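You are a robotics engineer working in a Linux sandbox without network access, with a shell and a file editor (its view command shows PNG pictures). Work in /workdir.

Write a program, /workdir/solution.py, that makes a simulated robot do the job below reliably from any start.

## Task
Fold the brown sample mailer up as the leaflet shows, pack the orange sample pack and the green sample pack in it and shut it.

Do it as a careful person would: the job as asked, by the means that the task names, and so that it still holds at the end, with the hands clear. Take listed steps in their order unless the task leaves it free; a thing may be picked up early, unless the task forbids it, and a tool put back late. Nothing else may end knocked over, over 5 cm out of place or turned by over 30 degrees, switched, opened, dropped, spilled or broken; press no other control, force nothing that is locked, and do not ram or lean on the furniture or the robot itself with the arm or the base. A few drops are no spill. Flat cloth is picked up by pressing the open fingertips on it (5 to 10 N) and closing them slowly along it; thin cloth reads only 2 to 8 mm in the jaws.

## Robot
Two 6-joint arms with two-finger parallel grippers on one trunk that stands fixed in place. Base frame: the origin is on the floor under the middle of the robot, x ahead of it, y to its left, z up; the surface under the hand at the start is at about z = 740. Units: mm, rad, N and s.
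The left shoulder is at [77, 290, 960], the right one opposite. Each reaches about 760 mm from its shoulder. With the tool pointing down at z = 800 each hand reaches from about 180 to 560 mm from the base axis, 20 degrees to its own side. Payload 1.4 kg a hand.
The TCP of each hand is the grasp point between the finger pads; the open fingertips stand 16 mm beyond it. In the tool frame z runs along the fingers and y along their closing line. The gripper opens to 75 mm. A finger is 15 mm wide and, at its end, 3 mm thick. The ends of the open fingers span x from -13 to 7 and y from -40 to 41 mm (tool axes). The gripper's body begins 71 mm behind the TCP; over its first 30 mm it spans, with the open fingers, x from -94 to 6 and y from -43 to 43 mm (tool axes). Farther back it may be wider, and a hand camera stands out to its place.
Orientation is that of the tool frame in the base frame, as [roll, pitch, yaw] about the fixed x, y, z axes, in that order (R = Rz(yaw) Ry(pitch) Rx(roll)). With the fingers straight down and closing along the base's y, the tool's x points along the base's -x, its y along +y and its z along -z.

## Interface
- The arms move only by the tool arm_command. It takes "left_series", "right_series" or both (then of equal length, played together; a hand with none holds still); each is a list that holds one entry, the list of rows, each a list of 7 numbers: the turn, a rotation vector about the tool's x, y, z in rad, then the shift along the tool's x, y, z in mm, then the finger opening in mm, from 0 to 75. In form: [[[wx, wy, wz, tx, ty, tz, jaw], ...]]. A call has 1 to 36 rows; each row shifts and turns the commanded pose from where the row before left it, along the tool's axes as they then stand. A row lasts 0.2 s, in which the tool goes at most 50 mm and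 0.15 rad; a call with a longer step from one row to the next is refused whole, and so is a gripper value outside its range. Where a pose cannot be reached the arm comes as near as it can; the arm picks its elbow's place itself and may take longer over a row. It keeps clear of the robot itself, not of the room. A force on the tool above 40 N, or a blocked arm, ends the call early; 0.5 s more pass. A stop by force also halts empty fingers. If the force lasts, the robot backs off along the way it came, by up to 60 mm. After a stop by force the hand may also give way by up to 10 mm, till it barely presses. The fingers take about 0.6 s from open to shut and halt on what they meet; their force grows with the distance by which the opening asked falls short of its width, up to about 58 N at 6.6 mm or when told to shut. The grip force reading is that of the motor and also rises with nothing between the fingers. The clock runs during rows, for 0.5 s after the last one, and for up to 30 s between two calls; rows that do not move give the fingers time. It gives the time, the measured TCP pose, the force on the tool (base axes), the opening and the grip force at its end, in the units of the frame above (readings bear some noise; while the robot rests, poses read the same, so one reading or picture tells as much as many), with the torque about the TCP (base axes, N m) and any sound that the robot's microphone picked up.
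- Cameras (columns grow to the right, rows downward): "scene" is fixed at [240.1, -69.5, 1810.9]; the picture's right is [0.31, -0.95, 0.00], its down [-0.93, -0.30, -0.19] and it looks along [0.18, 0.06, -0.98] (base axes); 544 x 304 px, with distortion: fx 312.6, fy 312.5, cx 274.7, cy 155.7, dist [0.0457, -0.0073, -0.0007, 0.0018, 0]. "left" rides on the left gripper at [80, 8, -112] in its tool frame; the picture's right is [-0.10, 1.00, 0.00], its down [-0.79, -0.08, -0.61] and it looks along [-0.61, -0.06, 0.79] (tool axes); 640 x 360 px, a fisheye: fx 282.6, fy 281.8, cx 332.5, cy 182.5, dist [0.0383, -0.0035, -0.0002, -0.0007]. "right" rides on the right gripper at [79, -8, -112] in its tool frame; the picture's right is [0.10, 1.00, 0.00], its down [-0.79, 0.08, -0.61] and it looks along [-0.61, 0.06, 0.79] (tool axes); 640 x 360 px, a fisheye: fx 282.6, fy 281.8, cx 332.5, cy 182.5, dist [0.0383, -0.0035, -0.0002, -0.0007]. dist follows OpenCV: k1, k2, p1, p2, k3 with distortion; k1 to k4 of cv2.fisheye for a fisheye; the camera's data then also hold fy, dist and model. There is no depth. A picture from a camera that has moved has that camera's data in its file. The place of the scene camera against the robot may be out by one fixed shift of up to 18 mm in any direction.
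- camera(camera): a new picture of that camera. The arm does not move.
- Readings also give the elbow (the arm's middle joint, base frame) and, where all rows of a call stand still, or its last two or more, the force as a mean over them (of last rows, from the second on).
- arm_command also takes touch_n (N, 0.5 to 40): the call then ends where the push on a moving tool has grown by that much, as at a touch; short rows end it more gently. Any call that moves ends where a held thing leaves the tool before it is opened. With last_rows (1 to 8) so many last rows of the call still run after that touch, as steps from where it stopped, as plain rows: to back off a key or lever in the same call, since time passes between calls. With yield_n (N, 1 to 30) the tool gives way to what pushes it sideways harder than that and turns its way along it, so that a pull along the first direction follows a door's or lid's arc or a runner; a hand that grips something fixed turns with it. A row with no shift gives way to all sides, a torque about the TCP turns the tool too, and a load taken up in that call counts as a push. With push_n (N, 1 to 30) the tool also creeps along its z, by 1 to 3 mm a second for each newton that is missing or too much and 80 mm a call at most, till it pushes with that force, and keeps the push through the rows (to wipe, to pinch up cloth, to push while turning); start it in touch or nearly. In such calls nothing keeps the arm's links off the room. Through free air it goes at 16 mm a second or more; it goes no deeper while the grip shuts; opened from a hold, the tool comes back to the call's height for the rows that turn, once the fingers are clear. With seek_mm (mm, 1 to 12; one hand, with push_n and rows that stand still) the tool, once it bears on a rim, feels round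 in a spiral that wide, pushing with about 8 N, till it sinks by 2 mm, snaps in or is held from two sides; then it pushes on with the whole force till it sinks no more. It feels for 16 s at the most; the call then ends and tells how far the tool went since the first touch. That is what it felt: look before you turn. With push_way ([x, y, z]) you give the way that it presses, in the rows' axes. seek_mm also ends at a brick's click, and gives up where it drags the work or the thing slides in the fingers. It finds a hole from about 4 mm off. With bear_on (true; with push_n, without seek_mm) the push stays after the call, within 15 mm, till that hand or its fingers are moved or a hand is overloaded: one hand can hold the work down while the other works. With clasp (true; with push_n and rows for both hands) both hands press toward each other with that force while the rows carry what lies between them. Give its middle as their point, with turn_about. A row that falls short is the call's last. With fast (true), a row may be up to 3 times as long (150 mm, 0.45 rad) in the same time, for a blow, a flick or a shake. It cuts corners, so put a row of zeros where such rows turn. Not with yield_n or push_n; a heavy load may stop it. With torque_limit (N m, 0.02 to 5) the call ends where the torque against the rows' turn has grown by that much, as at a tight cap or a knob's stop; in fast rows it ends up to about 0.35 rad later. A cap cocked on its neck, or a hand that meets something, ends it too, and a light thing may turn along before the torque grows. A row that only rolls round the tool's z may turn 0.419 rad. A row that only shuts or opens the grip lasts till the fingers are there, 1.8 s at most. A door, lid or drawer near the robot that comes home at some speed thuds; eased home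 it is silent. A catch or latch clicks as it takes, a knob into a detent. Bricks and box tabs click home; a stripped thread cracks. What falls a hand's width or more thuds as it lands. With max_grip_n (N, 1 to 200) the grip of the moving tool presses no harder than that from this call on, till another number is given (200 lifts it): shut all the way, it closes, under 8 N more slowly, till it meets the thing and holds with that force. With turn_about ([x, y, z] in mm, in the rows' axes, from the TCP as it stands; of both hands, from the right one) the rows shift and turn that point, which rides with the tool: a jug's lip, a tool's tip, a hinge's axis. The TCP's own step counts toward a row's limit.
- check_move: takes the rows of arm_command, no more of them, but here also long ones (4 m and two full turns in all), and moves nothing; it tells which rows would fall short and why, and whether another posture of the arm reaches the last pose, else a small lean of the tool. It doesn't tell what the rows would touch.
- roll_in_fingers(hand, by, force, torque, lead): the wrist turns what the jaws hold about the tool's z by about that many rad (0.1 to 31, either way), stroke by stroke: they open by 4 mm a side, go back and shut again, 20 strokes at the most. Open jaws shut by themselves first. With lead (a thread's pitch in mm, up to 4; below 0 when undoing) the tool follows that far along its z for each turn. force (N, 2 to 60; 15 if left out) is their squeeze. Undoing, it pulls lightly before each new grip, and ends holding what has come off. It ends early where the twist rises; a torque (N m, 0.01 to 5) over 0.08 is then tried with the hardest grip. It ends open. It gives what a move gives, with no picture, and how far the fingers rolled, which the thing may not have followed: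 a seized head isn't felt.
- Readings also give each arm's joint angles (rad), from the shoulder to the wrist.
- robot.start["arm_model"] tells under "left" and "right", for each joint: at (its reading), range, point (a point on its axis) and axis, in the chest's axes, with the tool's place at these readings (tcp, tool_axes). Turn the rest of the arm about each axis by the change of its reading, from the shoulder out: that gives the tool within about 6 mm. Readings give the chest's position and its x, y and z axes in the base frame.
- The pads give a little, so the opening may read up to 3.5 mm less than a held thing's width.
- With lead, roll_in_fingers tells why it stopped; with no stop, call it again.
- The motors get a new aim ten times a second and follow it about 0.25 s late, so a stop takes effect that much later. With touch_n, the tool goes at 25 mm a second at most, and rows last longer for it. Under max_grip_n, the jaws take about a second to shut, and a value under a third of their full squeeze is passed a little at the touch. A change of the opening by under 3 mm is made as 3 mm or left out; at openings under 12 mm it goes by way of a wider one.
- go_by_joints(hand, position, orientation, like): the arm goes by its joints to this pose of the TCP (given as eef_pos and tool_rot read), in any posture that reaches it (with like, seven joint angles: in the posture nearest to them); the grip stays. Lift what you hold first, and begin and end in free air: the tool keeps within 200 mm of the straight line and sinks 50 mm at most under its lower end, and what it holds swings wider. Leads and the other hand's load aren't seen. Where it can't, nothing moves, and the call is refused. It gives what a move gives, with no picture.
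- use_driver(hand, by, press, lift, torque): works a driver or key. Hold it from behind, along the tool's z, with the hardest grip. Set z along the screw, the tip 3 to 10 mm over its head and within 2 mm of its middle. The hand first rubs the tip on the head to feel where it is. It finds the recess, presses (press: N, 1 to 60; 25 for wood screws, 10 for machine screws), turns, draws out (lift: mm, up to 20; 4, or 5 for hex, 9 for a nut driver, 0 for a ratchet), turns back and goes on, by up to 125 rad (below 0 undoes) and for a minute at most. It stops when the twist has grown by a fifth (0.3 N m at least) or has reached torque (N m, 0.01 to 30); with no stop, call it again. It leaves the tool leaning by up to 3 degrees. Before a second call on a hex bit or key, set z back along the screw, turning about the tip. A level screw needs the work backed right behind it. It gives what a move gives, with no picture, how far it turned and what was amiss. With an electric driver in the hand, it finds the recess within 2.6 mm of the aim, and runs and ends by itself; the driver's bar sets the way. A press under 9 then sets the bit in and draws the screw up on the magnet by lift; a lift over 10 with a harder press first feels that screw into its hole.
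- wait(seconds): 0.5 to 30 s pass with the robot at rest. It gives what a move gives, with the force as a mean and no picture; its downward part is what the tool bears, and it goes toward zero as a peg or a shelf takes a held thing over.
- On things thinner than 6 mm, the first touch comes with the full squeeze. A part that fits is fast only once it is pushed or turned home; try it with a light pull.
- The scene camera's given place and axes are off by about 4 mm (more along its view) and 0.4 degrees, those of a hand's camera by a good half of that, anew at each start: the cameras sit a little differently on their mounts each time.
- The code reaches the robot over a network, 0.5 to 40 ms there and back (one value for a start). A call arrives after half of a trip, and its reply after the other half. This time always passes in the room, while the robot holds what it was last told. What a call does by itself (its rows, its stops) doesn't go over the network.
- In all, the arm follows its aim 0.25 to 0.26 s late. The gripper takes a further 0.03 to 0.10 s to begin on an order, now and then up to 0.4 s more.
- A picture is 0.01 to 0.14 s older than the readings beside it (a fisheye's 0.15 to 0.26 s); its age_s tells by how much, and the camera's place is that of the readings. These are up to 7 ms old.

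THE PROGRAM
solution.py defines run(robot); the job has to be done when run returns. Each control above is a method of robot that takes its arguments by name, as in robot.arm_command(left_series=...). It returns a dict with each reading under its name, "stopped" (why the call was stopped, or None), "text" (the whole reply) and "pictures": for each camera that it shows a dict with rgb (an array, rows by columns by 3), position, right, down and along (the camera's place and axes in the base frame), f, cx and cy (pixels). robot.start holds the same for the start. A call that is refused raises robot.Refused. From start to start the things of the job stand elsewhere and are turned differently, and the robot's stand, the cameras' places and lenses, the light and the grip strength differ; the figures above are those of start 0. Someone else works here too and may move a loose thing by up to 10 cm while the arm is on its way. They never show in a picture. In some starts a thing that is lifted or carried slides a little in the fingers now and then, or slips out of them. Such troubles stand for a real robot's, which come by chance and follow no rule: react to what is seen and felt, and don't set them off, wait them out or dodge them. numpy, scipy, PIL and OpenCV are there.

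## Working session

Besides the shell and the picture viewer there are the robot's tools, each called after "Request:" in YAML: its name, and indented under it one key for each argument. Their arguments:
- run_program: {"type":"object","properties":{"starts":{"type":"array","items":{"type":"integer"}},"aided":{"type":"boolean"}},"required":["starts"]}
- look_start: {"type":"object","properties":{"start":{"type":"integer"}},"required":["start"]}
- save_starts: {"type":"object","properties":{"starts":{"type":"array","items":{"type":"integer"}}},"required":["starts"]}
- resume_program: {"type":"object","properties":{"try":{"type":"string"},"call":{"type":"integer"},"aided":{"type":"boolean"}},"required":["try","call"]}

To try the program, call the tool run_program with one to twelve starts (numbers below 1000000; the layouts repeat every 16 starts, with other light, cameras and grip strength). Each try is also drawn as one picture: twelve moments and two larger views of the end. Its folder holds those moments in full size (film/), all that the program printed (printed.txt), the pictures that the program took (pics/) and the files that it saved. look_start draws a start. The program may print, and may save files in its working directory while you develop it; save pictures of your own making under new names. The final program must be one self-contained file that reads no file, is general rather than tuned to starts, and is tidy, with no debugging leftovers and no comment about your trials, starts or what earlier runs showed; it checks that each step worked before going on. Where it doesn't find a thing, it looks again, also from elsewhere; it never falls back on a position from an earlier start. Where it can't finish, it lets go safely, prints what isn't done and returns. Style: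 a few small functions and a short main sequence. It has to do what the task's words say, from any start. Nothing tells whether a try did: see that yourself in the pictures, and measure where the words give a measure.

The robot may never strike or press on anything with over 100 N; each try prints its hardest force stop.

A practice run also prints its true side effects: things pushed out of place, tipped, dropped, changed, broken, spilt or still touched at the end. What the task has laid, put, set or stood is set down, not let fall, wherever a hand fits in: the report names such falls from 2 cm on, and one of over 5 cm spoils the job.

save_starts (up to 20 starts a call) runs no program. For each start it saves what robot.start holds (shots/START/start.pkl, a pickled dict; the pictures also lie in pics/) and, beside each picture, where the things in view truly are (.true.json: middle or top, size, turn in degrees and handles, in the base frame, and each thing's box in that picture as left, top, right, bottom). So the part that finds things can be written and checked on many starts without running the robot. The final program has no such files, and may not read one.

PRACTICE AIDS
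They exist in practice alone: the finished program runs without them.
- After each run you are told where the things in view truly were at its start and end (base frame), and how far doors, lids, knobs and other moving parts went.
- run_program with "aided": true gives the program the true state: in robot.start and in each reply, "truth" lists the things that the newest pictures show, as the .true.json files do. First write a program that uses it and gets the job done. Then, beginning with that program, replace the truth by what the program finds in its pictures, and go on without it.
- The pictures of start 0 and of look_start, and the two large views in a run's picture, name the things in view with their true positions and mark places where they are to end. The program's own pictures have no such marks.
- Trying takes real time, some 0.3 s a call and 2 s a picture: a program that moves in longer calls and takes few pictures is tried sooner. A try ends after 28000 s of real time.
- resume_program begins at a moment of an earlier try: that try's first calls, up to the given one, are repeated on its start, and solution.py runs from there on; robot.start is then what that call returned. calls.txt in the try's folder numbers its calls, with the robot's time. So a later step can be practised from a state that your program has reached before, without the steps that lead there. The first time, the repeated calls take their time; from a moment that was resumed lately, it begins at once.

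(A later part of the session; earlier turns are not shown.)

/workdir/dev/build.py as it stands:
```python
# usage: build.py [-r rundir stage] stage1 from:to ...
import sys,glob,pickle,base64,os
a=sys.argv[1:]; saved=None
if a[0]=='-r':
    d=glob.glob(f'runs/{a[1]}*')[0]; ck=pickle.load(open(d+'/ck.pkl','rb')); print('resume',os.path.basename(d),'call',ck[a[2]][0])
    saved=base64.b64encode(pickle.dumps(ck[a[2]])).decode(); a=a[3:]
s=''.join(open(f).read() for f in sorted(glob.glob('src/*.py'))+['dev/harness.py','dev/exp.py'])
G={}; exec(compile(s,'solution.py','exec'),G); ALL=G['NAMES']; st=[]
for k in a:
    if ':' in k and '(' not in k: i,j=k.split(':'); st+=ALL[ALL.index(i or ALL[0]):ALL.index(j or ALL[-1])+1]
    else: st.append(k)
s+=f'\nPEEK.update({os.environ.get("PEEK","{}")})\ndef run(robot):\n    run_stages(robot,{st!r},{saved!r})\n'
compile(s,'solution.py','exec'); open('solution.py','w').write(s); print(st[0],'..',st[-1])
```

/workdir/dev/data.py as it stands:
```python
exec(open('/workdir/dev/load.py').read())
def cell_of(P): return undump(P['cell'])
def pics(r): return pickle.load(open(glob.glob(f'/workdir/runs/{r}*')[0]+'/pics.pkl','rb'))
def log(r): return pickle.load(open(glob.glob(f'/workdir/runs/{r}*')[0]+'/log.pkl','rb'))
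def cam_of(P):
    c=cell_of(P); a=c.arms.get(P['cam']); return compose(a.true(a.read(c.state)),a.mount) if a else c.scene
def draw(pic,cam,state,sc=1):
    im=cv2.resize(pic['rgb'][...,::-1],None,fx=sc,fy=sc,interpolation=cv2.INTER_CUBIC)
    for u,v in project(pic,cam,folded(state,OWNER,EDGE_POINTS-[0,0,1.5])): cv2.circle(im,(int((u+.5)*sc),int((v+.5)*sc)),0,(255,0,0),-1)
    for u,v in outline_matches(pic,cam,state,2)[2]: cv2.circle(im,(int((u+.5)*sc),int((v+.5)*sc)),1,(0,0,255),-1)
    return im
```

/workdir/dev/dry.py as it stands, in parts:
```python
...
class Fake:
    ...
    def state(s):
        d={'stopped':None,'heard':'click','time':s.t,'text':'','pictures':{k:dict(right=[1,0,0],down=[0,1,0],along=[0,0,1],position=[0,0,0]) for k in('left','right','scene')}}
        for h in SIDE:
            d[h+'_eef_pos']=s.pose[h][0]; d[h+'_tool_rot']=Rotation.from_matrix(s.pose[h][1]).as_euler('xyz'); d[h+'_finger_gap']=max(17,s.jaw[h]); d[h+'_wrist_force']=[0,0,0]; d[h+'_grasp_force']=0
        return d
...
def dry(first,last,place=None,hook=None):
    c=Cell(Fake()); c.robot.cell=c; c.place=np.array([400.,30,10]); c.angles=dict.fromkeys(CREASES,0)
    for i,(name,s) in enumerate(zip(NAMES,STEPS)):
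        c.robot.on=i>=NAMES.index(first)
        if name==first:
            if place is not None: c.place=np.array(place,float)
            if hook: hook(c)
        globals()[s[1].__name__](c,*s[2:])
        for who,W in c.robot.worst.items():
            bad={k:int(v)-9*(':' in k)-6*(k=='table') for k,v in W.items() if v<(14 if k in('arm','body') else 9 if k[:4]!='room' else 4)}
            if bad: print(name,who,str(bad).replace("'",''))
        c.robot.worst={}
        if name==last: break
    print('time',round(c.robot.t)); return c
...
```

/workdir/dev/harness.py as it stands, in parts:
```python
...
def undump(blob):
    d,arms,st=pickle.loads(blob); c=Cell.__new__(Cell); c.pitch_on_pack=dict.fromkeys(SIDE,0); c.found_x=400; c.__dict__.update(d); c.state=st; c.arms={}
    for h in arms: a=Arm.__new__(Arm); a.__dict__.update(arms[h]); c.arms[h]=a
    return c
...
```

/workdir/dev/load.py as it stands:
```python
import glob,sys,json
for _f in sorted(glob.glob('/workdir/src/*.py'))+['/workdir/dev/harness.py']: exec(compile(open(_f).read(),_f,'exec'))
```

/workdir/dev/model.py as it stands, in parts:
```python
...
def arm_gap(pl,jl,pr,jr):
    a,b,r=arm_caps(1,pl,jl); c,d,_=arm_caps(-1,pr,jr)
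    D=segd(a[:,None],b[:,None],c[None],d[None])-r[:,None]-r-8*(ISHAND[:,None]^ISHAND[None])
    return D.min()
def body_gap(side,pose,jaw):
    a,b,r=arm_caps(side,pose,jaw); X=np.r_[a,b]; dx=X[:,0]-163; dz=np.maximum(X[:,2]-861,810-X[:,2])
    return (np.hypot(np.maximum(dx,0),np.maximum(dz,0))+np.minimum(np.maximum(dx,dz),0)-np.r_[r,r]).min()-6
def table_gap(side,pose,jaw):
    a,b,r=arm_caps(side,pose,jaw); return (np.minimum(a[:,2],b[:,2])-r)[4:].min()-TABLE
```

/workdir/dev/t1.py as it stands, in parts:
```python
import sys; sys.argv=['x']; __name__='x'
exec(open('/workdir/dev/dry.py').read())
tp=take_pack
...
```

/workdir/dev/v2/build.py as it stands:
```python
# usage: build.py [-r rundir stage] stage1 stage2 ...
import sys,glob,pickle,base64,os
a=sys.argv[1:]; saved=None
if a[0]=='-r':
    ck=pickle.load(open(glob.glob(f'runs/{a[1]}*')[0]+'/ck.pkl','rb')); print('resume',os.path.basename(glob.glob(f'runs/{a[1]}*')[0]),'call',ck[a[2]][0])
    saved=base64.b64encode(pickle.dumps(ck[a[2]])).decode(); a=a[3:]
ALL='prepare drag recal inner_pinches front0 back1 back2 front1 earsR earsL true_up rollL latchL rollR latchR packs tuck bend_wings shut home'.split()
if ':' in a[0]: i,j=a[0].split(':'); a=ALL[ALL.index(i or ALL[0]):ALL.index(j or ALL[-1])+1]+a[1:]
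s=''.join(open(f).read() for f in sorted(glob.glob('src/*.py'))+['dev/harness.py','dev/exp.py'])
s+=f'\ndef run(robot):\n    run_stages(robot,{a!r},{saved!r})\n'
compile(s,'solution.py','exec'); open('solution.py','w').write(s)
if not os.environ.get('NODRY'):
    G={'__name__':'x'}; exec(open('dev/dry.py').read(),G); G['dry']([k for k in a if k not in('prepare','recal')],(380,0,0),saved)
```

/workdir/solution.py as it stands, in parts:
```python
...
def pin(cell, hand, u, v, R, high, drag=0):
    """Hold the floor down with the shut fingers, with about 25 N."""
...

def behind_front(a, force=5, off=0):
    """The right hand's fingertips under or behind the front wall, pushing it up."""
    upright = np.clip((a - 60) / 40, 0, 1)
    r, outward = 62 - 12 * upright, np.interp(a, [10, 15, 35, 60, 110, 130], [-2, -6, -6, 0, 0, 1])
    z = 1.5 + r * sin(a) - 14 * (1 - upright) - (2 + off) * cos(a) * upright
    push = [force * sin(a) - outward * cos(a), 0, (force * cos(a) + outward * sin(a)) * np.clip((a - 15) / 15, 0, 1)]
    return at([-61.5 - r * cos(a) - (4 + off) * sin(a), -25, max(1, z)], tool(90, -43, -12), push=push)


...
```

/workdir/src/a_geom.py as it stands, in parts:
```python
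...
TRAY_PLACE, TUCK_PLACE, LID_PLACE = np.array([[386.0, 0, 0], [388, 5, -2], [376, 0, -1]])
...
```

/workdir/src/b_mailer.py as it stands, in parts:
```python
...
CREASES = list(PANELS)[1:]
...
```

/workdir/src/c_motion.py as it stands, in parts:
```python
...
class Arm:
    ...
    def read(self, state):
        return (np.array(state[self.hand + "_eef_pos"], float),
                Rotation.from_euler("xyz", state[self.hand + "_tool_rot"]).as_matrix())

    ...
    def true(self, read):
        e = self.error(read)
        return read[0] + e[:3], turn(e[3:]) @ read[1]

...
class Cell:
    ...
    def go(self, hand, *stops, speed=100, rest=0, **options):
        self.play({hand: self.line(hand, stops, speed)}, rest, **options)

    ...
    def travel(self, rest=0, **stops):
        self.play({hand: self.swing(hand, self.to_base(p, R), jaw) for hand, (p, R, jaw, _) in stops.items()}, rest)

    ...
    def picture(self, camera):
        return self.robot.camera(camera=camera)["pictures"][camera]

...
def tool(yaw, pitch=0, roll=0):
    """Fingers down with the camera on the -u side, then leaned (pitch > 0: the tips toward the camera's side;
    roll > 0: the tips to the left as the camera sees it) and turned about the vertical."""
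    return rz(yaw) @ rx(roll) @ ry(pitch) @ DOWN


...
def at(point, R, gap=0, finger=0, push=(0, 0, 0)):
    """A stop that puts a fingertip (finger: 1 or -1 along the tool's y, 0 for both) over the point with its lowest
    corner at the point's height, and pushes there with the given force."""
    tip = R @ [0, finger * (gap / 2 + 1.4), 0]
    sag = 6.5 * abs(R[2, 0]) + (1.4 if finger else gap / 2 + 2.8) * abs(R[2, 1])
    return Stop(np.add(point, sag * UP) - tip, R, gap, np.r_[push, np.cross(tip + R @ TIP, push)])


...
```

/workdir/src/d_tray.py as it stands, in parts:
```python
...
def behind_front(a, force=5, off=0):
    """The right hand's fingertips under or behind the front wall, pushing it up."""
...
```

```bash
cd /workdir; python3 - <<'EOF'
s=open('dev/dry.py').read()
s=s.replace("d[h+'_wrist_force']=[0,0,0]","d[h+'_wrist_force']=[0,0,-1.7*s.cell.arms[h].load[2] if s.cell else 0]")
s=s.replace("c.angles=dict.fromkeys(CREASES,0)\n    for i,","c.angles=dict.fromkeys(CREASES,0); c.found_x=float(place[0]) if place else 400; TRAY_PLACE[0]=max(386,c.found_x) if place else 386\n    for i,")
open('dev/dry.py','w').write(s)
EOF
for x in 338 386 396 410; do echo x=$x; python3 dev/dry.py start_sideL:raise_back $x 0 0 2>&1 | cut -c1-200 | tail -12; done; python3 dev/p.py 120_start15 raise_front | cut -c1-150 | grep -v "slide\|watch" | head -70
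```

```text
x=338
raise_back take_lid {table: -2, rfin:F: -2}
time 183
x=386
raise_back take_lid {table: -2, rfin:F: -2}
time 163
x=396
raise_back take_lid {table: -2, rfin:F: -2}
time 163
x=410
raise_back take_lid {table: -2, rfin:F: -2}
time 163
# 120_start15
242 LOOK [377 1 -1] moved [-9 1 -1] B=86
251 LOOK [385 1 -1] moved [-1 1 -1] err[2 -1 0]
252 raise_front: R[-137 -31 70] e[-2 -6 -4] f[3 2 -2] L[17 219 133] e[-3 -1 0] f[4 0 -1] |[2 -1 0]|
253 pin: L[17 10 87] e[1 2 3] f[-4 1 0]
254 pin: L[14 9 8] e[-2 1 0] f[1 0 2] |[2 -1 0]|
255 pin: L[7 12 0] e[-9 4 -8] f[2 6 25] |[2 -1 0]|
256 raise_front: R[-132 -29 12] e[-1 -4 -3] f[1 1 3] |[2 -1 0]|
257 raise_front: R[-111 -27 34] e[-3 -2 -3] f[-8 -3 -1] |[2 -1 0]| F=36
258 overbend: R[-111 -27 34] e[-3 -2 -2] f[-10 -3 0] |[2 -1 0]|
259 overbend: R[-104 -26 43] e[-4 -1 -1] f[-11 -4 2] |[2 -1 0]| F=46
260 overbend: R[-95 -26 50] e[-5 -1 0] f[-12 -8 6] |[2 -1 0]| F=57
261 overbend: R[-59 -22 63] e[21 3 9] f[-6 -1 0] |[2 -1 0]| F=94
262 overbend: R[-38 -18 70] e[31 7 15] f[-3 -2 2] |[2 -1 0]| F=47
263 overbend: R[-32 -21 68] e[28 4 12] f[-4 -1 1] |[2 -1 0]|
264 overbend: R[-31 -23 61] e[20 2 6] f[-2 -2 1] |[2 -1 0]|
265 overbend: R[-29 -24 55] e[14 1 3] f[-3 -1 2] |[2 -1 0]|
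266 overbend: R[-24 -23 51] e[11 2 3] f[-3 -2 1] |[2 -1 0]|
267 overbend: R[-17 -23 45] e[11 2 3] f[-3 -1 2] |[2 -1 0]|
268 overbend: R[-15 -27 36] e[8 -2 0] f[-2 -1 1] |[2 -1 0]|
269 overbend: R[-12 -27 28] e[6 -2 -1] f[-4 -1 2] |[2 -1 0]|
270 overbend: R[-12 -25 28] e[6 0 0] f[-2 -1 2] |[2 -1 0]|
272 raise_front: R[-79 -27 53] e[-1 -2 -2] f[3 1 -2] |[2 -1 0]|
273 lift: R[-76 -22 103] e[2 3 3] f[0 0 -2] |[2 -1 0]|
276 LOOK [385 0 -1] err[2 0 0] F=47
Trouble: the front wall does not stand
277 let_go: L[10 8 6] e[4 -5 3] f[2 2 6] |[0 -2 0]|
278 let_go: L[7 8 89] e[0 -5 4] f[0 -1 -3] |[0 -2 0]|
283 LOOK [385 -1 -1]
284 raise_front: R[-138 -31 68] e[-3 -6 -7] f[2 3 -2] L[13 220 133] e[-7 0 -1] f[4 1 0]
285 pin: L[10 9 86] e[-6 1 1] f[-3 2 0]
286 pin: L[10 11 7] e[-6 3 -2] f[-1 -1 3]
287 pin: L[2 12 -1] e[-14 4 -8] f[1 6 26]
288 raise_front: R[-135 -28 10] e[-4 -3 -4] f[-1 1 2]
289 raise_front: R[-86 -16 47] e[22 9 11] f[-1 2 -4] F=69
290 overbend: R[-85 -17 49] e[22 8 12] f[0 3 -4]
291 overbend: R[-83 -18 53] e[16 7 9] f[-1 2 -4] F=72
292 overbend: R[-82 -19 55] e[8 6 6] f[-2 1 -5] F=74
293 overbend: R[-73 -20 58] e[6 5 5] f[-4 0 0] F=82
294 overbend: R[-66 -21 59] e[3 4 3] f[-5 -1 1] F=88
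295 overbend: R[-59 -21 58] e[1 4 2] f[-6 0 2] F=95
296 overbend: R[-50 -21 57] e[2 4 2] f[-7 0 3] F=105
297 overbend: R[-43 -21 54] e[0 4 2] f[-6 0 2] F=113
298 overbend: R[-35 -21 50] e[0 4 2] f[-6 0 3] F=122
299 overbend: R[-27 -21 44] e[2 4 2] f[-5 0 4] F=133
300 overbend: R[-23 -19 40] e[0 6 4] f[-7 -2 8] F=139 LFe=-7 RFe=-7
301 overbend: R[-20 -15 34] e[-3 10 5] f[-8 -2 13] F=145 LFe=-21 RFe=-21
302 overbend: R[-20 -15 32] e[-2 10 4] f[-8 -2 12] F=147 LFe=-27 RFe=-27
303 overbend: R[-19 -16 31] e[-1 10 2] f[-9 -1 12] F=149 LFe=-33 RFe=-33
304 overbend: R[-17 -17 29] e[0 8 0] f[-6 0 13] F=151 LFe=-41 RFe=-41
305 overbend: R[-16 -22 26] e[2 3 -3] f[-5 -1 10] F=155 LFe=-57 RFe=-57
306 overbend: R[-15 -22 26] e[2 3 -2] f[-2 3 4] LFe=-61 RFe=-61
308 raise_front: R[-79 -26 54] f[3 1 -1] F=93 LFe=-34 RFe=-34
309 lift: R[-72 -23 101] e[6 2 1] f[0 0 -3]
312 LOOK [384 -2 -1] F=93 LFe=-23(-34) RFe=-33
```

```bash
cd /workdir; for r in 120_start9 120_start10 120_start12 120_start14 117_start5 117_start8; do python3 dev/p.py $r raise_front raise_front 'raise_front|overbend' | sed -n 4,12p | sed 's/|[^|]*|//' | cut -c1-80; echo; done; python3 - <<'EOF'
import re
s=open('/workdir/runs/117_start5/solution.py').read(); i=s.index('def behind_front'); print(s[i:i+1700])
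EOF
```

```text
257 raise_front: R[-112 -28 34] e[-4 -3 -2] f[-8 -3 -1] F=36
258 overbend: R[-111 -28 35] e[-4 -3 -2] f[-9 -3 -3]
259 overbend: R[-105 -28 43] e[-5 -3 -1] f[-10 -5 1] F=45
260 overbend: R[-85 -25 55] e[4 0 6] f[-6 -5 3] F=68
261 overbend: R[-62 -23 63] e[17 2 10] f[-6 -3 -1] F=91
262 overbend: R[-57 -22 63] e[12 3 7] f[-6 -2 1] F=96
263 overbend: R[-52 -22 62] e[9 3 6] f[-5 -2 3] F=102
264 overbend: R[-47 -22 59] e[5 3 4] f[-6 -1 3] F=108
265 overbend: R[-40 -22 55] e[3 3 3] f[-5 0 3] F=115

277 raise_front: R[-106 -25 37] e[3 0 1] f[-6 -2 -4] F=45
278 overbend: R[-103 -25 39] e[4 0 2] f[-8 -3 -3]
279 overbend: R[-98 -24 44] e[2 1 1] f[-7 -2 -2] F=54
280 overbend: R[-86 -24 52] e[4 1 2] f[-6 -2 0] F=68
281 overbend: R[-73 -24 55] e[6 1 2] f[-7 -3 1] F=80
282 overbend: R[-67 -24 56] e[3 1 0] f[-6 -2 3] F=86
283 overbend: R[-60 -24 56] f[-7 -2 2] F=92
284 overbend: R[-52 -24 55] f[-6 -2 2] F=102
285 overbend: R[-43 -24 52] f[-6 -3 3] F=112

260 raise_front: R[-129 -28 3] e[-20 -3 -33] f[0 1 2] g0/0 
271 raise_front: R[-138 -31 70] e[-3 -6 -5] f[2 2 -1] L[18 221 133] e[-2 1 -1] f
276 raise_front: R[-133 -30 10] e[-2 -5 -5] f[-2 -1 2] 
277 raise_front: R[-108 -27 37] e[0 -2 1] f[-9 -2 -3]  F=41
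278 overbend: R[-107 -27 38] e[0 -2 2] f[-8 -1 -1] 
279 overbend: R[-100 -27 46] e[0 -2 2] f[-9 -4 0]  F=52
280 overbend: R[-87 -25 54] e[3 0 4] f[-7 -5 2]  F=67
281 overbend: R[-71 -25 58] e[9 0 5] f[-7 -4 1]  F=83
282 overbend: R[-65 -25 58] e[5 0 3] f[-7 -1 1]  F=88

262 raise_front: R[-130 -29 4] e[-21 -4 -33] f[1 -1 2] g0/0 
273 raise_front: R[-144 -28 72] e[-9 -3 -3] f[3 1 -1] L[17 220 131] e[-3 0 -3] f
277 raise_front: R[-137 -29 11] e[-6 -4 -4] f[0 0 2]
278 raise_front: R[-108 -24 39] e[0 1 2] f[-8 -2 -2] F=43
279 overbend: R[-106 -24 41] e[1 1 4] f[-6 -3 -2]
280 overbend: R[-100 -24 46] e[0 1 2] f[-8 -3 -2] F=53
281 overbend: R[-92 -24 51] e[-2 1 2] f[-8 -4 2] F=62
282 overbend: R[-72 -23 58] e[7 2 4] f[-6 -3 2] F=81
283 overbend: R[-66 -22 58] e[3 3 2] f[-7 -3 1] F=88

297 raise_front: R[-138 -33 9] e[-7 -8 -6] f[-1 0 2]
298 raise_front: R[-105 -26 38] e[3 -1 1] f[-5 -2 -4] F=45
299 raise_front: R[-38 -27 51] e[2 -2 0] f[-6 -1 4] F=118
300 overbend: R[-35 -27 51] e[4 -2 0] f[-7 -1 2] F=120
301 overbend: R[-28 -27 46] e[4 -2 0] f[-6 -1 4] F=130
302 overbend: R[-24 -25 40] e[2 0 1] f[-6 -2 7] F=137 LFe=-3 RFe=-3
303 overbend: R[-22 -21 36] e[-2 4 3] f[-7 -2 9] F=142 LFe=-13 RFe=-13
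304 overbend: R[-22 -19 31] e[-5 6 3] f[-9 -2 12] F=144 LFe=-20 RFe=-20
305 overbend: R[-22 -19 31] e[-4 6 2] f[-8 -2 12] F=146 LFe=-25 RFe=-25

279 raise_front: R[-137 -30 12] e[-6 -5 -3] f[0 1 2]
280 raise_front: R[-108 -27 37] e[0 -2 0] f[-8 -3 -1] F=43
281 raise_front: R[-40 -27 50] e[0 -2 0] f[-6 -1 2] F=118
282 overbend: R[-38 -27 50] e[1 -2 0] f[-6 -1 2]
283 overbend: R[-30 -27 45] e[1 -2 -1] f[-6 1 4] F=130
284 overbend: R[-27 -26 40] e[-2 0 0] f[-7 -2 6] F=137 LFe=-4 RFe=-4
285 overbend: R[-28 -21 32] e[-8 4 0] f[-9 -1 11] F=142 LFe=-13 RFe=-13
286 overbend: R[-29 -20 29] e[-11 5 0] f[-9 -1 15] F=144 LFe=-20 RFe=-20
287 overbend: R[-28 -20 28] e[-11 5 -1] f[-6 1 13] F=146 LFe=-25 RFe=-25

def behind_front(a, force=5, off=0):
    """The right hand's fingertips under or behind the front wall, pushing it up."""
    upright = np.clip((a - 60) / 40, 0, 1)
    r, outward = 62 - 12 * upright, np.interp(a, [10, 15, 35, 60, 110, 130], [-2, -6, -6, 0, 0, 1])
    z = 1.5 + r * sin(a) - 14 * (1 - upright) - (2 + off) * cos(a) * upright
    push = [force * sin(a) - outward * cos(a), 0, (force * cos(a) + outward * sin(a)) * np.clip((a - 15) / 15, 0, 1)]
    return at([-61.5 - r * cos(a) - (4 + off) * sin(a), -25, max(1, z)], tool(90, -43, -12), push=push)


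def raise_front(cell):
    slide(cell, TRAY_PLACE)
    if cell.angles["front"] < 6:
        pinch_up(cell, "right", "front", (-61.5, 35), 62.5, 90, -14, 35)
    R, pinning = behind_front(0).R, tool(-90, -44)
    cell.travel(right=at([-135, -25, 70], R), left=at([20, 220, 130], tool(-45, -35)))
    pin(cell, "left", 14, 8, pinning, 26, 80)
    cell.go("left", at([14, 8, CARD], pinning, push=(-3, 0, -26)))
    cell.go("right", at([-131, -25, 10], R))
    cell.go("right", at([-131, -25, 2], R), *map(behind_front, range(10, 46, 5)), speed=40)
    cell.angles.update({"front": 88, "left front ear": -24, "right front ear": -24})
    cell.go("right", *map(behind_front, range(50, 121, 5)), speed=50)
    overbend(cell, "right", behind_front, end=-1, angle=121, top=156, flex=0.15, most=17)
    cell.go("right", *[behind_front(a, 0, 8) for a in range(145, 75, -10)], speed=80)
    lift(cell, "right", 100)
    look(cell, "right")
    check(cell.angles["front"] > 70, "the front wall does not stand")


def behind_ear(s, end, a, r=42, off=0, dv=0, z=None):
    """Shut fingers behind an ear (end: 1 back, -1 front) that is turned in by 
```

```bash
cd /workdir; for r in 120_start12 120_start14; do python3 dev/p.py $r raise_back raise_front 'pinch_up.*F=|take_lid.*F=|LOOK|raise_front|Troub|stopped|pin:' | sed 's/|[^|]*|//' | cut -c1-120; echo; done;  python3 dev/p.py 120_start10 raise_back raise_front 'pinch_up.*F=|take_lid.*F=|LOOK' | cut -c1-120
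```

```text
# 120_start12
169 pinch_up: R[-98 34 83] e[-5 0 0] f[0 1 2] g75/0
170 pinch_up: R[-99 34 7] e[-5 -1 0] f[0 0 2] g75/0
175 pinch_up: R[-87 33 2] e[0 -2 -2] f[-3 -4 1] g75/0
176 pinch_up: R[-94 28 -5] e[-7 -7 -8] f[4 -1 27] g75/0
177 pinch_up: R[-96 28 -5] e[-8 -7 -8] f[3 -2 26] g70/5
178 pinch_up: R[-90 30 12] e[-3 -6 -7] f[1 2 27] g65/8 F=27
179 pinch_up: R[-83 32 25] e[-2 -3 -4] f[0 0 1] g58/0 F=19
180 pinch_up: R[-82 32 20] e[-1 -3 -9] f[0 -2 24] g57/0 L[38 217 225] f[-1 0 0] g74/0
181 pinch_up: R[-80 33 23] e[1 -2 -6] f[-5 -4 4] g58/0
182 pinch_up: R[-87 33 32] e[-1 -2 -2] f[2 0 0] g75/0
183 pinch_up: R[-96 35 68] e[-3 0 -5] f[2 3 -1] g75/0
187 LOOK [363 4 0] moved [2 1 0] err[-1 -2 0] F=20
196 LOOK [345 1 1] moved [7 1 1]
205 LOOK [339 0 1] moved [1 0 1] F=23
206 take_lid: R[-72 -20 87] e[-4 -5 -4] f[1 2 -1] g75/0
207 take_lid: R[-75 -26 6] e[-7 -11 -8] f[-2 -5 32] g74/0 z9 t8| F=8
208 take_lid: L[184 176 93] e[0 -1 -3] f[0 0 2] g75/0 z9 t8|
209 take_lid: L[207 64 50] e[2 0 1] f[-5 0 3] g75/0 z9 t8|
210 take_lid: L[194 68 66] f[5 -1 -2] g27/0  F=14
211 take_lid: R[-73 -26 7] e[-6 -12 -8] f[-1 -1 28] g74/0 F=10 B=19 lid=8 Lw=9
212 take_lid: R[-52 -28 -3] e[-11 -13 -9] f[1 -3 29] g20/0 
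213 take_lid: L[80 66 147] e[4 0 0] f[4 -1 -2] g27/1  B=74
214 take_lid: L[83 66 144] e[7 -2 3] f[-3 0 1] g14/0  Lw=1
215 take_lid: L[79 67 142] e[3 -1 1] f[-4 1 1] g2/54  lid=12
236 LOOK [338 0 0] moved [-2 -1 -1] err[0 0 1] F=13 B=89 lid=-40 LBe=-44 RBe=-45
245 LOOK [370 -1 0] moved [-16 -1 0] B=85
254 LOOK [384 0 -1] moved [-2 0 -1]
255 raise_front: R[-137 -29 70] e[-2 -4 -5] f[2 2 -1] L[19 220 132] e[-1 0 -2] f[3 0 0] B=85 LBe=-44
256 pin: L[16 7 81] e[0 -1 -3] f[-4 1 0] RBe=-44 lid=-42
257 pin: L[14 7 6] e[-2 -1 -2] f[0 0 2]
258 pin: L[8 10 -1] e[-8 2 -8] f[0 5 25]
259 raise_front: R[-134 -31 8] e[-3 -6 -7] f[0 1 2]
[call 260 stopped: stopped in row 5 (right hand): the force on the tool passed its limit]
260 raise_front: R[-129 -28 3] e[-20 -3 -33] f[0 1 2] g0/0 
Trouble: a move was stopped: stopped in row 5 (right hand): the force on the tool passed its limit at 41 N (the readings
270 LOOK [387 1 -1] moved [3 0 0] err[0 -2 1]
271 raise_front: R[-138 -31 70] e[-3 -6 -5] f[2 2 -1] L[18 221 133] e[-2 1 -1] f[4 1 0] 
272 pin: L[18 8 85] e[2 0 0] f[-4 1 0] 
273 pin: L[13 8 8] e[-3 0 -1] f[-1 1 2] 
274 pin: L[8 12 0] e[-8 4 -8] f[-1 4 23] 
275 pin: L[7 13 -1] e[-9 5 -9] f[1 3 24] 
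276 raise_front: R[-133 -30 10] e[-2 -5 -5] f[-2 -1 2] 
277 raise_front: R[-108 -27 37] e[0 -2 1] f[-9 -2 -3]  F=41
296 raise_front: R[-79 -27 55] e[0 -2 0] f[3 1 -1]  F=88 LFe=-17 RFe=-17
300 LOOK [385 0 -1] moved [-2 -1 0] err[2 -1 0] F=88 LFe=-18 RFe=-17

# 120_start14
167 pinch_up: R[-95 33 81] e[-2 -2 -3] f[0 -1 1] g75/0
168 pinch_up: R[-94 33 5] e[-1 -2 -2] f[0 0 2] g75/0
171 pinch_up: R[-87 32 3] e[0 -3 -1] f[-3 -4 2] g75/0
172 pinch_up: R[-93 27 -5] e[-6 -8 -8] f[1 2 26] g74/0
173 pinch_up: R[-96 27 -5] e[-7 -8 -8] f[3 1 28] g69/3
174 pinch_up: R[-87 27 11] e[-1 -8 -8] f[-1 0 27] g66/8 F=26
175 pinch_up: R[-82 32 25] e[-1 -4 -4] f[0 0 2] g58/0 F=19
176 pinch_up: R[-81 31 20] e[0 -4 -9] f[3 0 23] g57/0 L[40 213 224] e[-3 0 -1] f[0 -1 -1] g75/0
177 pinch_up: R[-81 32 23] e[0 -2 -6] f[3 0 5] g58/0
178 pinch_up: R[-88 35 33] e[-2 0 -2] f[1 1 -1] g75/0 
179 pinch_up: R[-97 34 69] e[-4 -1 -5] f[2 3 -1] g75/0 
183 LOOK [362 9 0] moved [2 2 0] F=20
192 LOOK [345 2 2] moved [7 2 2]
201 LOOK [337 0 1] moved [-1 0 1]
202 take_lid: R[-71 -18 84] e[-3 -3 -7] f[2 3 -1] g75/0
203 take_lid: R[-74 -26 6] e[-6 -11 -8] f[-3 -7 36] g74/0  F=8
204 take_lid: L[183 176 93] e[-1 -1 -3] f[0 0 2] g75/0 
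205 take_lid: L[207 65 50] f[-5 0 4] g75/0 
206 take_lid: L[192 68 66] e[-2 0 0] f[3 -1 -4] g26/0 z16 t14| F=14
207 take_lid: R[-73 -27 5] e[-5 -12 -10] f[-1 -2 30] g74/0 F=10 B=20 lid=8 Lw=9
208 take_lid: R[-52 -29 -4] e[-11 -14 -9] f[0 -3 31] g20/0 
209 take_lid: L[79 66 146] e[3 0 -1] f[4 -1 -2] g26/0  B=75 Lw=6
210 take_lid: L[80 67 143] e[3 -1 3] f[-3 -2 2] g14/1  Lw=1
211 take_lid: L[77 67 143] e[1 -1 2] f[-1 1 2] g2/60  lid=12
238 LOOK [335 -1 1] moved [-2 -1 0] F=8 B=91 lid=-41 LBe=-46 RBe=-46
247 LOOK [374 0 1] moved [-12 0 1] err[2 0 0] F=12 B=86
256 LOOK [387 -1 -1] moved [1 -1 -1] err[2 0 0]
257 raise_front: R[-140 -30 66] e[-4 -5 -9] f[2 1 -2] L[19 220 133] f[4 0 0] B=86 LBe=-45
258 pin: L[17 9 87] e[1 1 2] f[-4 1 0] RBe=-45 lid=-42
259 pin: L[14 8 7] e[-2 0 -2] f[-3 1 2]
260 pin: L[8 11 0] e[-8 3 -7] f[-1 5 24]
261 raise_front: R[-134 -31 7] e[-3 -6 -8] f[0 0 2]
[call 262 stopped: stopped in row 4 (right hand): the force on the tool passed its limit]
262 raise_front: R[-130 -29 4] e[-21 -4 -33] f[1 -1 2] g0/0 
Trouble: a move was stopped: stopped in row 4 (right hand): the force on the tool passed its limit at 48 N (the readings
272 LOOK [393 0 0] moved [6 1 0] err[0 0 1] B=84
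273 raise_front: R[-144 -28 72] e[-9 -3 -3] f[3 1 -1] L[17 220 131] e[-3 0 -3] f[4 1 0]
274 pin: L[20 6 83] e[4 -2 -1] f[-4 2 1]
275 pin: L[14 7 6] e[-2 -1 -2] f[0 0 2]
276 pin: L[7 9 -1] e[-9 1 -9] f[1 5 25]
277 raise_front: R[-137 -29 11] e[-6 -4 -4] f[0 0 2]
278 raise_front: R[-108 -24 39] e[0 1 2] f[-8 -2 -2] F=43
297 raise_front: R[-83 -24 54] e[-4 1 -1] f[3 2 -2] F=88 LFe=-16 RFe=-16
301 LOOK [391 0 0] moved [-2 -1 0] err[2 0 0] F=88 LFe=-10(-16) RFe=-16

# 120_start10
186 LOOK [358 3 -1] moved [0 3 -1]
187 pinch_up: R[-94 32 84] e[-1 -3 0] f[0 0 1] g75/0
188 pinch_up: R[-96 32 8] e[-2 -4 1] f[0 0 3] g75/0
193 pinch_up: R[-91 31 2] e[-4 -4 -2] f[-3 -3 4] g75/0
194 pinch_up: R[-97 25 -6] e[-11 -10 -9] f[0 2 27] g75/0
195 pinch_up: R[-99 26 -6] e[-11 -9 -9] f[0 1 28] g69/4 |[-2 0 0]|
196 pinch_up: R[-91 28 10] e[-4 -7 -9] f[2 0 28] g64/0 |[-2 0 0]|
197 pinch_up: R[-80 29 20] e[1 -6 -9] f[4 0 25] g60/0 |[-2 0 0]|
198 pinch_up: R[-79 31 24] e[2 -4 -5] f[-2 -3 7] g57/0 |[-2 0 0]|
199 pinch_up: R[-88 35 34] e[-2 0 -1] f[2 1 -2] g74/0 |[-4 1 0]|
200 pinch_up: R[-98 35 73] e[-5 0 0] f[3 3 -1] g74/0 |[-4 1 0]|
204 LOOK [355 5 -1] moved [-3 2 0]
205 pinch_up: R[-95 36 82] e[-1 1 -2] f[0 1 2] g74/0
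206 pinch_up: R[-96 31 7] e[-3 -4 -1] f[0 0 2] g74/0
209 pinch_up: R[-86 34 3] f[-3 -4 0] g74/0
210 pinch_up: R[-94 29 -4] e[-7 -6 -6] f[4 3 26] g74/0
211 pinch_up: R[-96 29 -4] e[-8 -6 -7] f[3 2 27] g70/10
212 pinch_up: R[-89 29 12] e[-2 -6 -7] f[1 1 25] g66/10 F=26
213 pinch_up: R[-82 32 21] e[-1 -3 -8] f[0 1 25] g59/5 F=47
214 pinch_up: R[-82 32 25] e[-1 -3 -4] f[-5 -2 5] g59/5
215 pinch_up: R[-85 36 36] f[6 3 -2] g75/0 |[1 0 -1]| F=20
216 pinch_up: R[-96 35 73] e[-3 0 0] f[3 4 -1] g75/0 |[1 0 -1]|
220 LOOK [357 5 -1] moved [2 1 0] F=20
229 LOOK [339 0 -1] moved [1 0 -1]
230 take_lid: R[-73 -20 91] e[-5 -5 0] f[2 3 0] g75/0
231 take_lid: R[-75 -24 9] e[-7 -9 -5] f[-2 -2 20] g75/0 |[0 -2 0] z11 t10| F=10
232 take_lid: L[186 177 94] e[2 0 -2] f[0 0 2] g75/0 |[0 -2 0] z11 t10|
233 take_lid: L[210 65 50] e[5 0 1] f[-4 0 3] g75/0 |[0 -2 0] z11 t10|
234 take_lid: L[197 68 66] e[2 0 -1] f[4 -1 -4] g26/0 |[-1 -2 0] z16 t14| F=14
235 take_lid: R[-73 -22 10] e[-6 -8 -5] f[0 -1 22] g74/0 |[1 -2 0]| B=19 lid=8 Lw=8
236 take_lid: R[-56 -25 -2] e[-15 -10 -7] f[0 -2 27] g20/0 |[-4 -2 0]|
237 take_lid: L[81 67 149] e[6 1 1] f[5 -1 -1] g27/0 |[-4 -2 0]| B=72
238 take_lid: L[86 66 145] e[9 -2 4] f[-2 0 1] g14/1 |[-4 -2 0]| Lw=1
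239 take_lid: L[80 67 142] e[4 -1 2] f[2 -1 3] g2/50 |[-4 -2 0]| lid=16
262 LOOK [336 -3 -2] moved [-3 -3 0] F=15 B=90 lid=-40 LBe=-46 RBe=-46
271 LOOK [379 -1 0] moved [-7 -1 0] B=85
303 LOOK [378 0 0] moved [-2 1 0] err[3 -1 0] F=89 LFe=-23 RFe=-20
```

```bash
cd /workdir; cat > dev/st.py <<'EOF'
exec(open('/workdir/dev/data.py').read())
for r in sys.argv[1:]:
  for d in sorted(glob.glob(f'runs/{r}*')):
    for e in log(d[5:]):
        s=e['state']
        if s['stopped'] and 'left the tool' not in s['stopped']: print(d,e['n'],e['who'][:2],s['stopped'][:400],{k:v for k,v in s.items() if k.startswith('stopped in') or 'joint' in k})
EOF
python3 dev/st.py 120; python3 dev/dry.py raise_front:raise_front 386 0 0
```

```text
runs/120_start11 465 ['lock_tabs', 'close_side'] stopped in row 4 (left hand): the force on the tool passed its limit at 40 N (the readings are from after the stop); the commanded pose is now the measured one {'left_joint angles': [0.712, 0.471, 0.0, 2.342, -0.534, 2.283, 0.372], 'right_joint angles': [0.597, 0.675, 0.0, 1.874, 0.209, 1.166, -0.846], "left joints allow a turn about the tool's z of": [2.443, -1.571], 'stopped in row 4 (left hand)': 'the force on the tool passed its limit at 40 N (the readings are from after the stop); the commanded pose is now the measured one'}
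runs/120_start12 260 ['raise_front'] stopped in row 5 (right hand): the force on the tool passed its limit at 41 N (the readings are from after the stop); the commanded pose is now the measured one {'left_joint angles': [0.524, 0.709, 0.0, 1.927, 0.042, 0.862, -0.894], 'right_joint angles': [0.829, 0.401, 0.0, 2.672, -0.602, 1.236, -0.684], "right joints allow a turn about the tool's z of": [0.873, -0.349], 'stopped in row 5 (right hand)': 'the force on the tool passed its limit at 41 N (the readings are from after the stop); the commanded pose is now the measured one'}
runs/120_start14 262 ['raise_front'] stopped in row 4 (right hand): the force on the tool passed its limit at 48 N (the readings are from after the stop); the commanded pose is now the measured one {'left_joint angles': [0.522, 0.714, 0.0, 1.925, 0.031, 0.888, -1.005], 'right_joint angles': [0.817, 0.426, 0.0, 2.639, -0.599, 1.187, -0.728], "right joints allow a turn about the tool's z of": [1.047, -0.349], 'stopped in row 4 (right hand)': 'the force on the tool passed its limit at 48 N (the readings are from after the stop); the commanded pose is now the measured one'}
raise_front raise_front {rfin:F: -4}
raise_front overbend {rfin:F: -3}
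time 198
```

```bash
cd /workdir; cat dev/model.py | head -60; cat > dev/t13.py <<'EOF'
exec(open('/workdir/dev/data.py').read()); exec(open('/workdir/dev/model.py').read())
for r,ns in (('120_start12',(259,260,276)),('120_start14',(261,262,277)),('120_start10',(276,)),('120_start15',(256,))):
    ck=pickle.load(open(f'runs/{r}/ck.pkl','rb')); c=undump(ck['raise_back'][1]); print(r,'gauge',c.gauge,'trim',c.arms['right'].trim,c.arms['left'].trim)
    for e in log(r):
        if e['n'] in ns:
            a=c.arms['right']; P=a.true(a.read(e['state'])); L=c.arms['left']; PL=L.true(L.read(e['state']))
            print(e['n'],P[0],'table',table_gap(-1,P,0),'body',body_gap(-1,a.read(e['state']),0),'arm',arm_gap(PL,0,P,0),'tilt',np.degrees(np.arccos(-P[1][2,2])), np.degrees(np.arccos(-e['aim']['right'][1][2,2])))
EOF
python3 dev/t13.py
```

```text
# ---- offline collision model
CAPS=[(0,1,[0,1,14],[-2,12,-58],4),(0,1,[-5,1,14],[-62,12,-56],4),(0,1,[0,14,-60],[-70,14,-62],10),
   (0,0,[-82,-32,-80],[-82,32,-80],12),(0,0,[-6,-32,-80],[-6,32,-80],12),(0,0,[-82,32,-80],[-6,32,-80],12),(0,0,[-82,-32,-80],[-6,-32,-80],12),
   (0,0,[-44,0,-100],[-44,0,-166],31),(0,0,[84,-8,-118],[84,8,-118],14),(0,0,[-20,0,-125],[80,0,-120],5),
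   (1,0,[5.7,-7,6.6],[7,1,-9],43.5),(1,0,[45,0,-6],[72,0,72.5],33),(1,0,[0,0,0],[77,0,0],33),(2,0,[31,0,60],[240,0,67],40)]
ISHAND=np.array([c[0]==0 for c in CAPS for _ in range(1+c[1])])
def arm_caps(side,pose,jaw):
    q=joints_for(side,pose)[0]; _,pts,_=chain(side,q)
    r3 = rz(-side * q[0]) @ ry(q[1]) @ ry(q[2] - 90); F=[pose,(pts[3],r3@ry(q[3])),(pts[2],r3)]
    a=[];b=[];r=[]
    for f,fin,p,q_,rad in CAPS:
        for s in ((1,-1) if fin else (1,)):
            off=np.array([0,s*jaw/2*fin,0]); a.append(F[f][0]+F[f][1]@(np.multiply(p,[1,s,1])+off)); b.append(F[f][0]+F[f][1]@(np.multiply(q_,[1,s,1])+off)); r.append(rad)
    return np.array(a),np.array(b),np.array(r)
def segd(p,q,r,s):
    d1=q-p;d2=s-r;w=p-r; a=(d1*d1).sum(-1)+1e-9;e=(d2*d2).sum(-1)+1e-9;f=(d2*w).sum(-1);c=(d1*w).sum(-1);b=(d1*d2).sum(-1)
    u=np.clip((b*f-c*e)/(a*e-b*b+1e-6),0,1); t=np.clip((b*u+f)/e,0,1); u=np.clip((b*t-c)/a,0,1)
    return norm(w+d1*u[...,None]-d2*t[...,None],axis=-1)
def arm_gap(pl,jl,pr,jr):
    a,b,r=arm_caps(1,pl,jl); c,d,_=arm_caps(-1,pr,jr)
    D=segd(a[:,None],b[:,None],c[None],d[None])-r[:,None]-r-8*(ISHAND[:,None]^ISHAND[None])
    return D.min()
def body_gap(side,pose,jaw):
    a,b,r=arm_caps(side,pose,jaw); X=np.r_[a,b]; dx=X[:,0]-163; dz=np.maximum(X[:,2]-861,810-X[:,2])
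    return (np.hypot(np.maximum(dx,0),np.maximum(dz,0))+np.minimum(np.maximum(dx,dz),0)-np.r_[r,r]).min()-6
def table_gap(side,pose,jaw):
    a,b,r=arm_caps(side,pose,jaw); return (np.minimum(a[:,2],b[:,2])-r)[4:].min()-TABLE
120_start12 gauge [ 1.6 -5.1 -0.9] trim [0. 0. 0.] [0. 0. 0.]
259 [247.5 -39.2 759.9] table 36.157269221877414 body 15.736052245034607 arm 96.32868767340067 tilt 42.88975073995726 44.326316571258744
260 [252.8 -36.6 754.9] table 29.287648238456995 body 22.50440844492408 arm 91.61517611922868 tilt 43.53979346595066 44.326316571258744
276 [250.8 -38.4 761.8] table 37.383535053297805 body 19.969853734297672 arm 95.58299120285382 tilt 43.138046373170276 44.326316571258744
120_start14 gauge [ 1.1  0.7 -0.4] trim [0. 0. 0.] [0. 0. 0.]
261 [250.2 -41.4 758.7] table 35.499086238766836 body 21.50532572602753 arm 96.76092333407315 tilt 42.64837221332803 44.32631657125874
262 [254.7 -39.6 755. ] table 29.26916903823428 body 25.84684222613302 arm 95.82355132712686 tilt 43.67297431888495 44.326316571258744
277 [252.9 -38.  762.3] table 38.54298045251039 body 24.903399853966526 arm 96.34458649513397 tilt 42.84316461174472 44.326316571258744
120_start10 gauge [10.4  5.4  0.9] trim [-0.7  1.8 -0.7] [ 1.5 -0.3  0.4]
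276 [242.8 -40.6 761.8] table 37.79584310387099 body 16.283202637194016 arm 95.19920448536193 tilt 42.92796226054376 44.32631657125875
120_start15 gauge [ 6.6 -2.5 -0.3] trim [0. 0. 0.] [0. 0. 0.]
256 [249.8 -38.2 764. ] table 39.39061828643969 body 26.85701216889835 arm 92.79391036248504 tilt 43.18846062186719 44.32631657125874
```

```bash
cd /workdir; cat > dev/exp.py <<'EOF'
def probe(cell):
    cell.place=np.array([387.,-1,-1]); R = behind_front(0).R
    for h,a in cell.arms.items(): a.trim=np.zeros(3)
    cell.travel(right=at([-135, -25, 70], R), left=at([20, 220, 130], tool(-45, -35)))
    pin(cell, "left", 16, 8, tool(-90, -44), 80, drag=-2)
    cell.go("right", at([-131, -25, 10], R))
    for z in (7,4,2): cell.go("right", at([-131, -25, z], R), speed=40)
    cell.picture('scene'); cell.picture('right')
    for a in range(10,46,5): cell.go("right", behind_front(a), speed=40)
    cell.picture('right')
    cell.go("right", at([-131, -25, 10], R), speed=40)
    cell.picture('right')
    for a in range(15,46,5): cell.go("right", behind_front(a), speed=40)
    cell.picture('right')
EOF
python3 dev/build.py -r 120_start14 raise_back probe; grep -n "^256 " runs/120_start14/log.txt | cut -c1-100
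```

```text
resume 120_start14 call 238
probe .. probe
202:256 LOOK [387.  -1.  -1.] moved [ 1. -1. -1.] err[1.9 0.2 0. ] F=12 B=85 lid=-41 T=-1 LFe=0 LBe=
```

Request:
resume_program:
  try: "120_start14"
  call: 256
  aided: true

```text
start 14: the program ran to its end; ended at 396 s after 12 calls; force stops 1, the hardest at 42 N; side effects: sample mailer is still touched; picture: runs/121_start14/film.png
truly, at the start (base frame, mm): brown sample mailer middle [376.0, -46.0, 741.0], turned -94.0 degrees; orange sample pack middle [389.0, 332.0, 749.0], turned -132.0 degrees; brown sample mailer inside top [380.0, -47.0, 743.0], turned -94.0 degrees; green sample pack middle [453.0, -280.0, 749.0], turned -113.0 degrees; brown sample mailer left front ear middle [294.0, 83.0, 741.0], turned to -0.0 degrees (shut 90.0, open 0.0); brown sample mailer front wall middle [283.0, -39.0, 741.0], turned to 0.0 degrees (shut 90.0, open 0.0); brown sample mailer left outer wall middle [386.0, 83.0, 741.0], turned to 0.0 degrees (shut 90.0, open 0.0); brown sample mailer left wall top middle [389.0, 118.0, 741.0], turned to 0.0 degrees (shut 90.0, open 0.0); brown sample mailer left inner wall middle [391.0, 152.0, 741.0], turned to 0.0 degrees (shut 90.0, open 0.0); brown sample mailer left back ear middle [477.0, 69.0, 741.0], turned to 0.0 degrees (shut 90.0, open 0.0); brown sample mailer right inner wall middle [361.0, -245.0, 741.0], turned to 0.0 degrees (shut 90.0, open 0.0); brown sample mailer right front ear middle [275.0, -161.0, 741.0], turned to -0.0 degrees (shut 90.0, open 0.0); brown sample mailer back wall middle [469.0, -54.0, 741.0], turned to -0.0 degrees (shut 90.0, open 0.0); brown sample mailer right wall top middle [363.0, -211.0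, 741.0], turned to 0.0 degrees (shut 90.0, open 0.0); brown sample mailer right outer wall middle [366.0, -176.0, 741.0], turned to 0.0 degrees (shut 90.0, open 0.0); brown sample mailer left lid wing middle [569.0, 50.0, 741.0], turned to 0.0 degrees (shut 90.0, open 0.0)
truly, at the end (base frame, mm): brown sample mailer middle [396.0, 0.0, 741.0], turned -91.0 degrees; orange sample pack middle [367.0, 442.0, 749.0], turned 179.0 degrees; brown sample mailer inside top [400.0, 0.0, 743.0], turned -91.0 degrees; green sample pack middle [403.0, -383.0, 749.0], turned -180.0 degrees; brown sample mailer front wall middle [304.0, 1.0, 748.0], turned to 11.3 degrees (shut 90.0, open 0.0); brown sample mailer back wall middle [460.0, -1.0, 773.0], turned to 84.5 degrees (shut 90.0, open 0.0); brown sample mailer right front ear middle [303.0, -121.0, 748.0], turned to 0.3 degrees (shut 90.0, open 0.0); brown sample mailer left outer wall middle [397.0, 130.0, 742.0], turned to 0.1 degrees (shut 90.0, open 0.0); brown sample mailer left back ear middle [481.0, 113.0, 770.0], turned to -45.1 degrees (shut 90.0, open 0.0); brown sample mailer lid middle [507.0, -1.0, 845.0], turned to -42.0 degrees (shut 90.0, open 0.0); brown sample mailer left front ear middle [306.0, 124.0, 747.0], turned to 0.0 degrees (shut 90.0, open 0.0); brown sample mailer left wall top middle [398.0, 165.0, 742.0], turned to -0.0 degrees (shut 90.0, open 0.0); brown sample mailer right outer wall middle [394.0, -130.0, 742.0], turned to 0.0 degrees (shut 90.0, open 0.0); brown sample mailer right back ear middle [478.0, -115.0, 770.0], turned to -45.1 degrees (shut 90.0, open 0.0); brown sample mailer left lid wing middle [509.0, 109.0, 846.0], turned to 1.4 degrees (shut 90.0, open 0.0); brown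 sample mailer left inner wall middle [398.0, 198.0, 751.0], turned to 18.4 degrees (shut 90.0, open 0.0)
truly, parts that move: brown sample mailer left front ear turns from 90 (shut) to 0 (open) degrees: -0 at the start, -0 to -0 on the way, 0 at the end; brown sample mailer front wall turns from 90 (shut) to 0 (open) degrees: 0 at the start, 0 to 26.3 on the way, 11.3 at the end; brown sample mailer left outer wall turns from 90 (shut) to 0 (open) degrees: 0 at the start, -0.1 to 0.8 on the way, 0.1 at the end; brown sample mailer left wall top turns from 90 (shut) to 0 (open) degrees: 0 at the start, -0.4 to 9.6 on the way, -0 at the end; brown sample mailer left inner wall turns from 90 (shut) to 0 (open) degrees: 0 at the start, -0.1 to 43.8 on the way, 18.4 at the end; brown sample mailer left back ear turns from 90 (shut) to 0 (open) degrees: 0 at the start, -78.9 to 0 on the way, -45.1 at the end; brown sample mailer right inner wall turns from 90 (shut) to 0 (open) degrees: 0 at the start, -0.2 to 40.8 on the way, 16.1 at the end; brown sample mailer right front ear turns from 90 (shut) to 0 (open) degrees: -0 at the start, -0 to 0.3 on the way, 0.3 at the end
Traceback (most recent call last):
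Traceback
END probe 395.7
```

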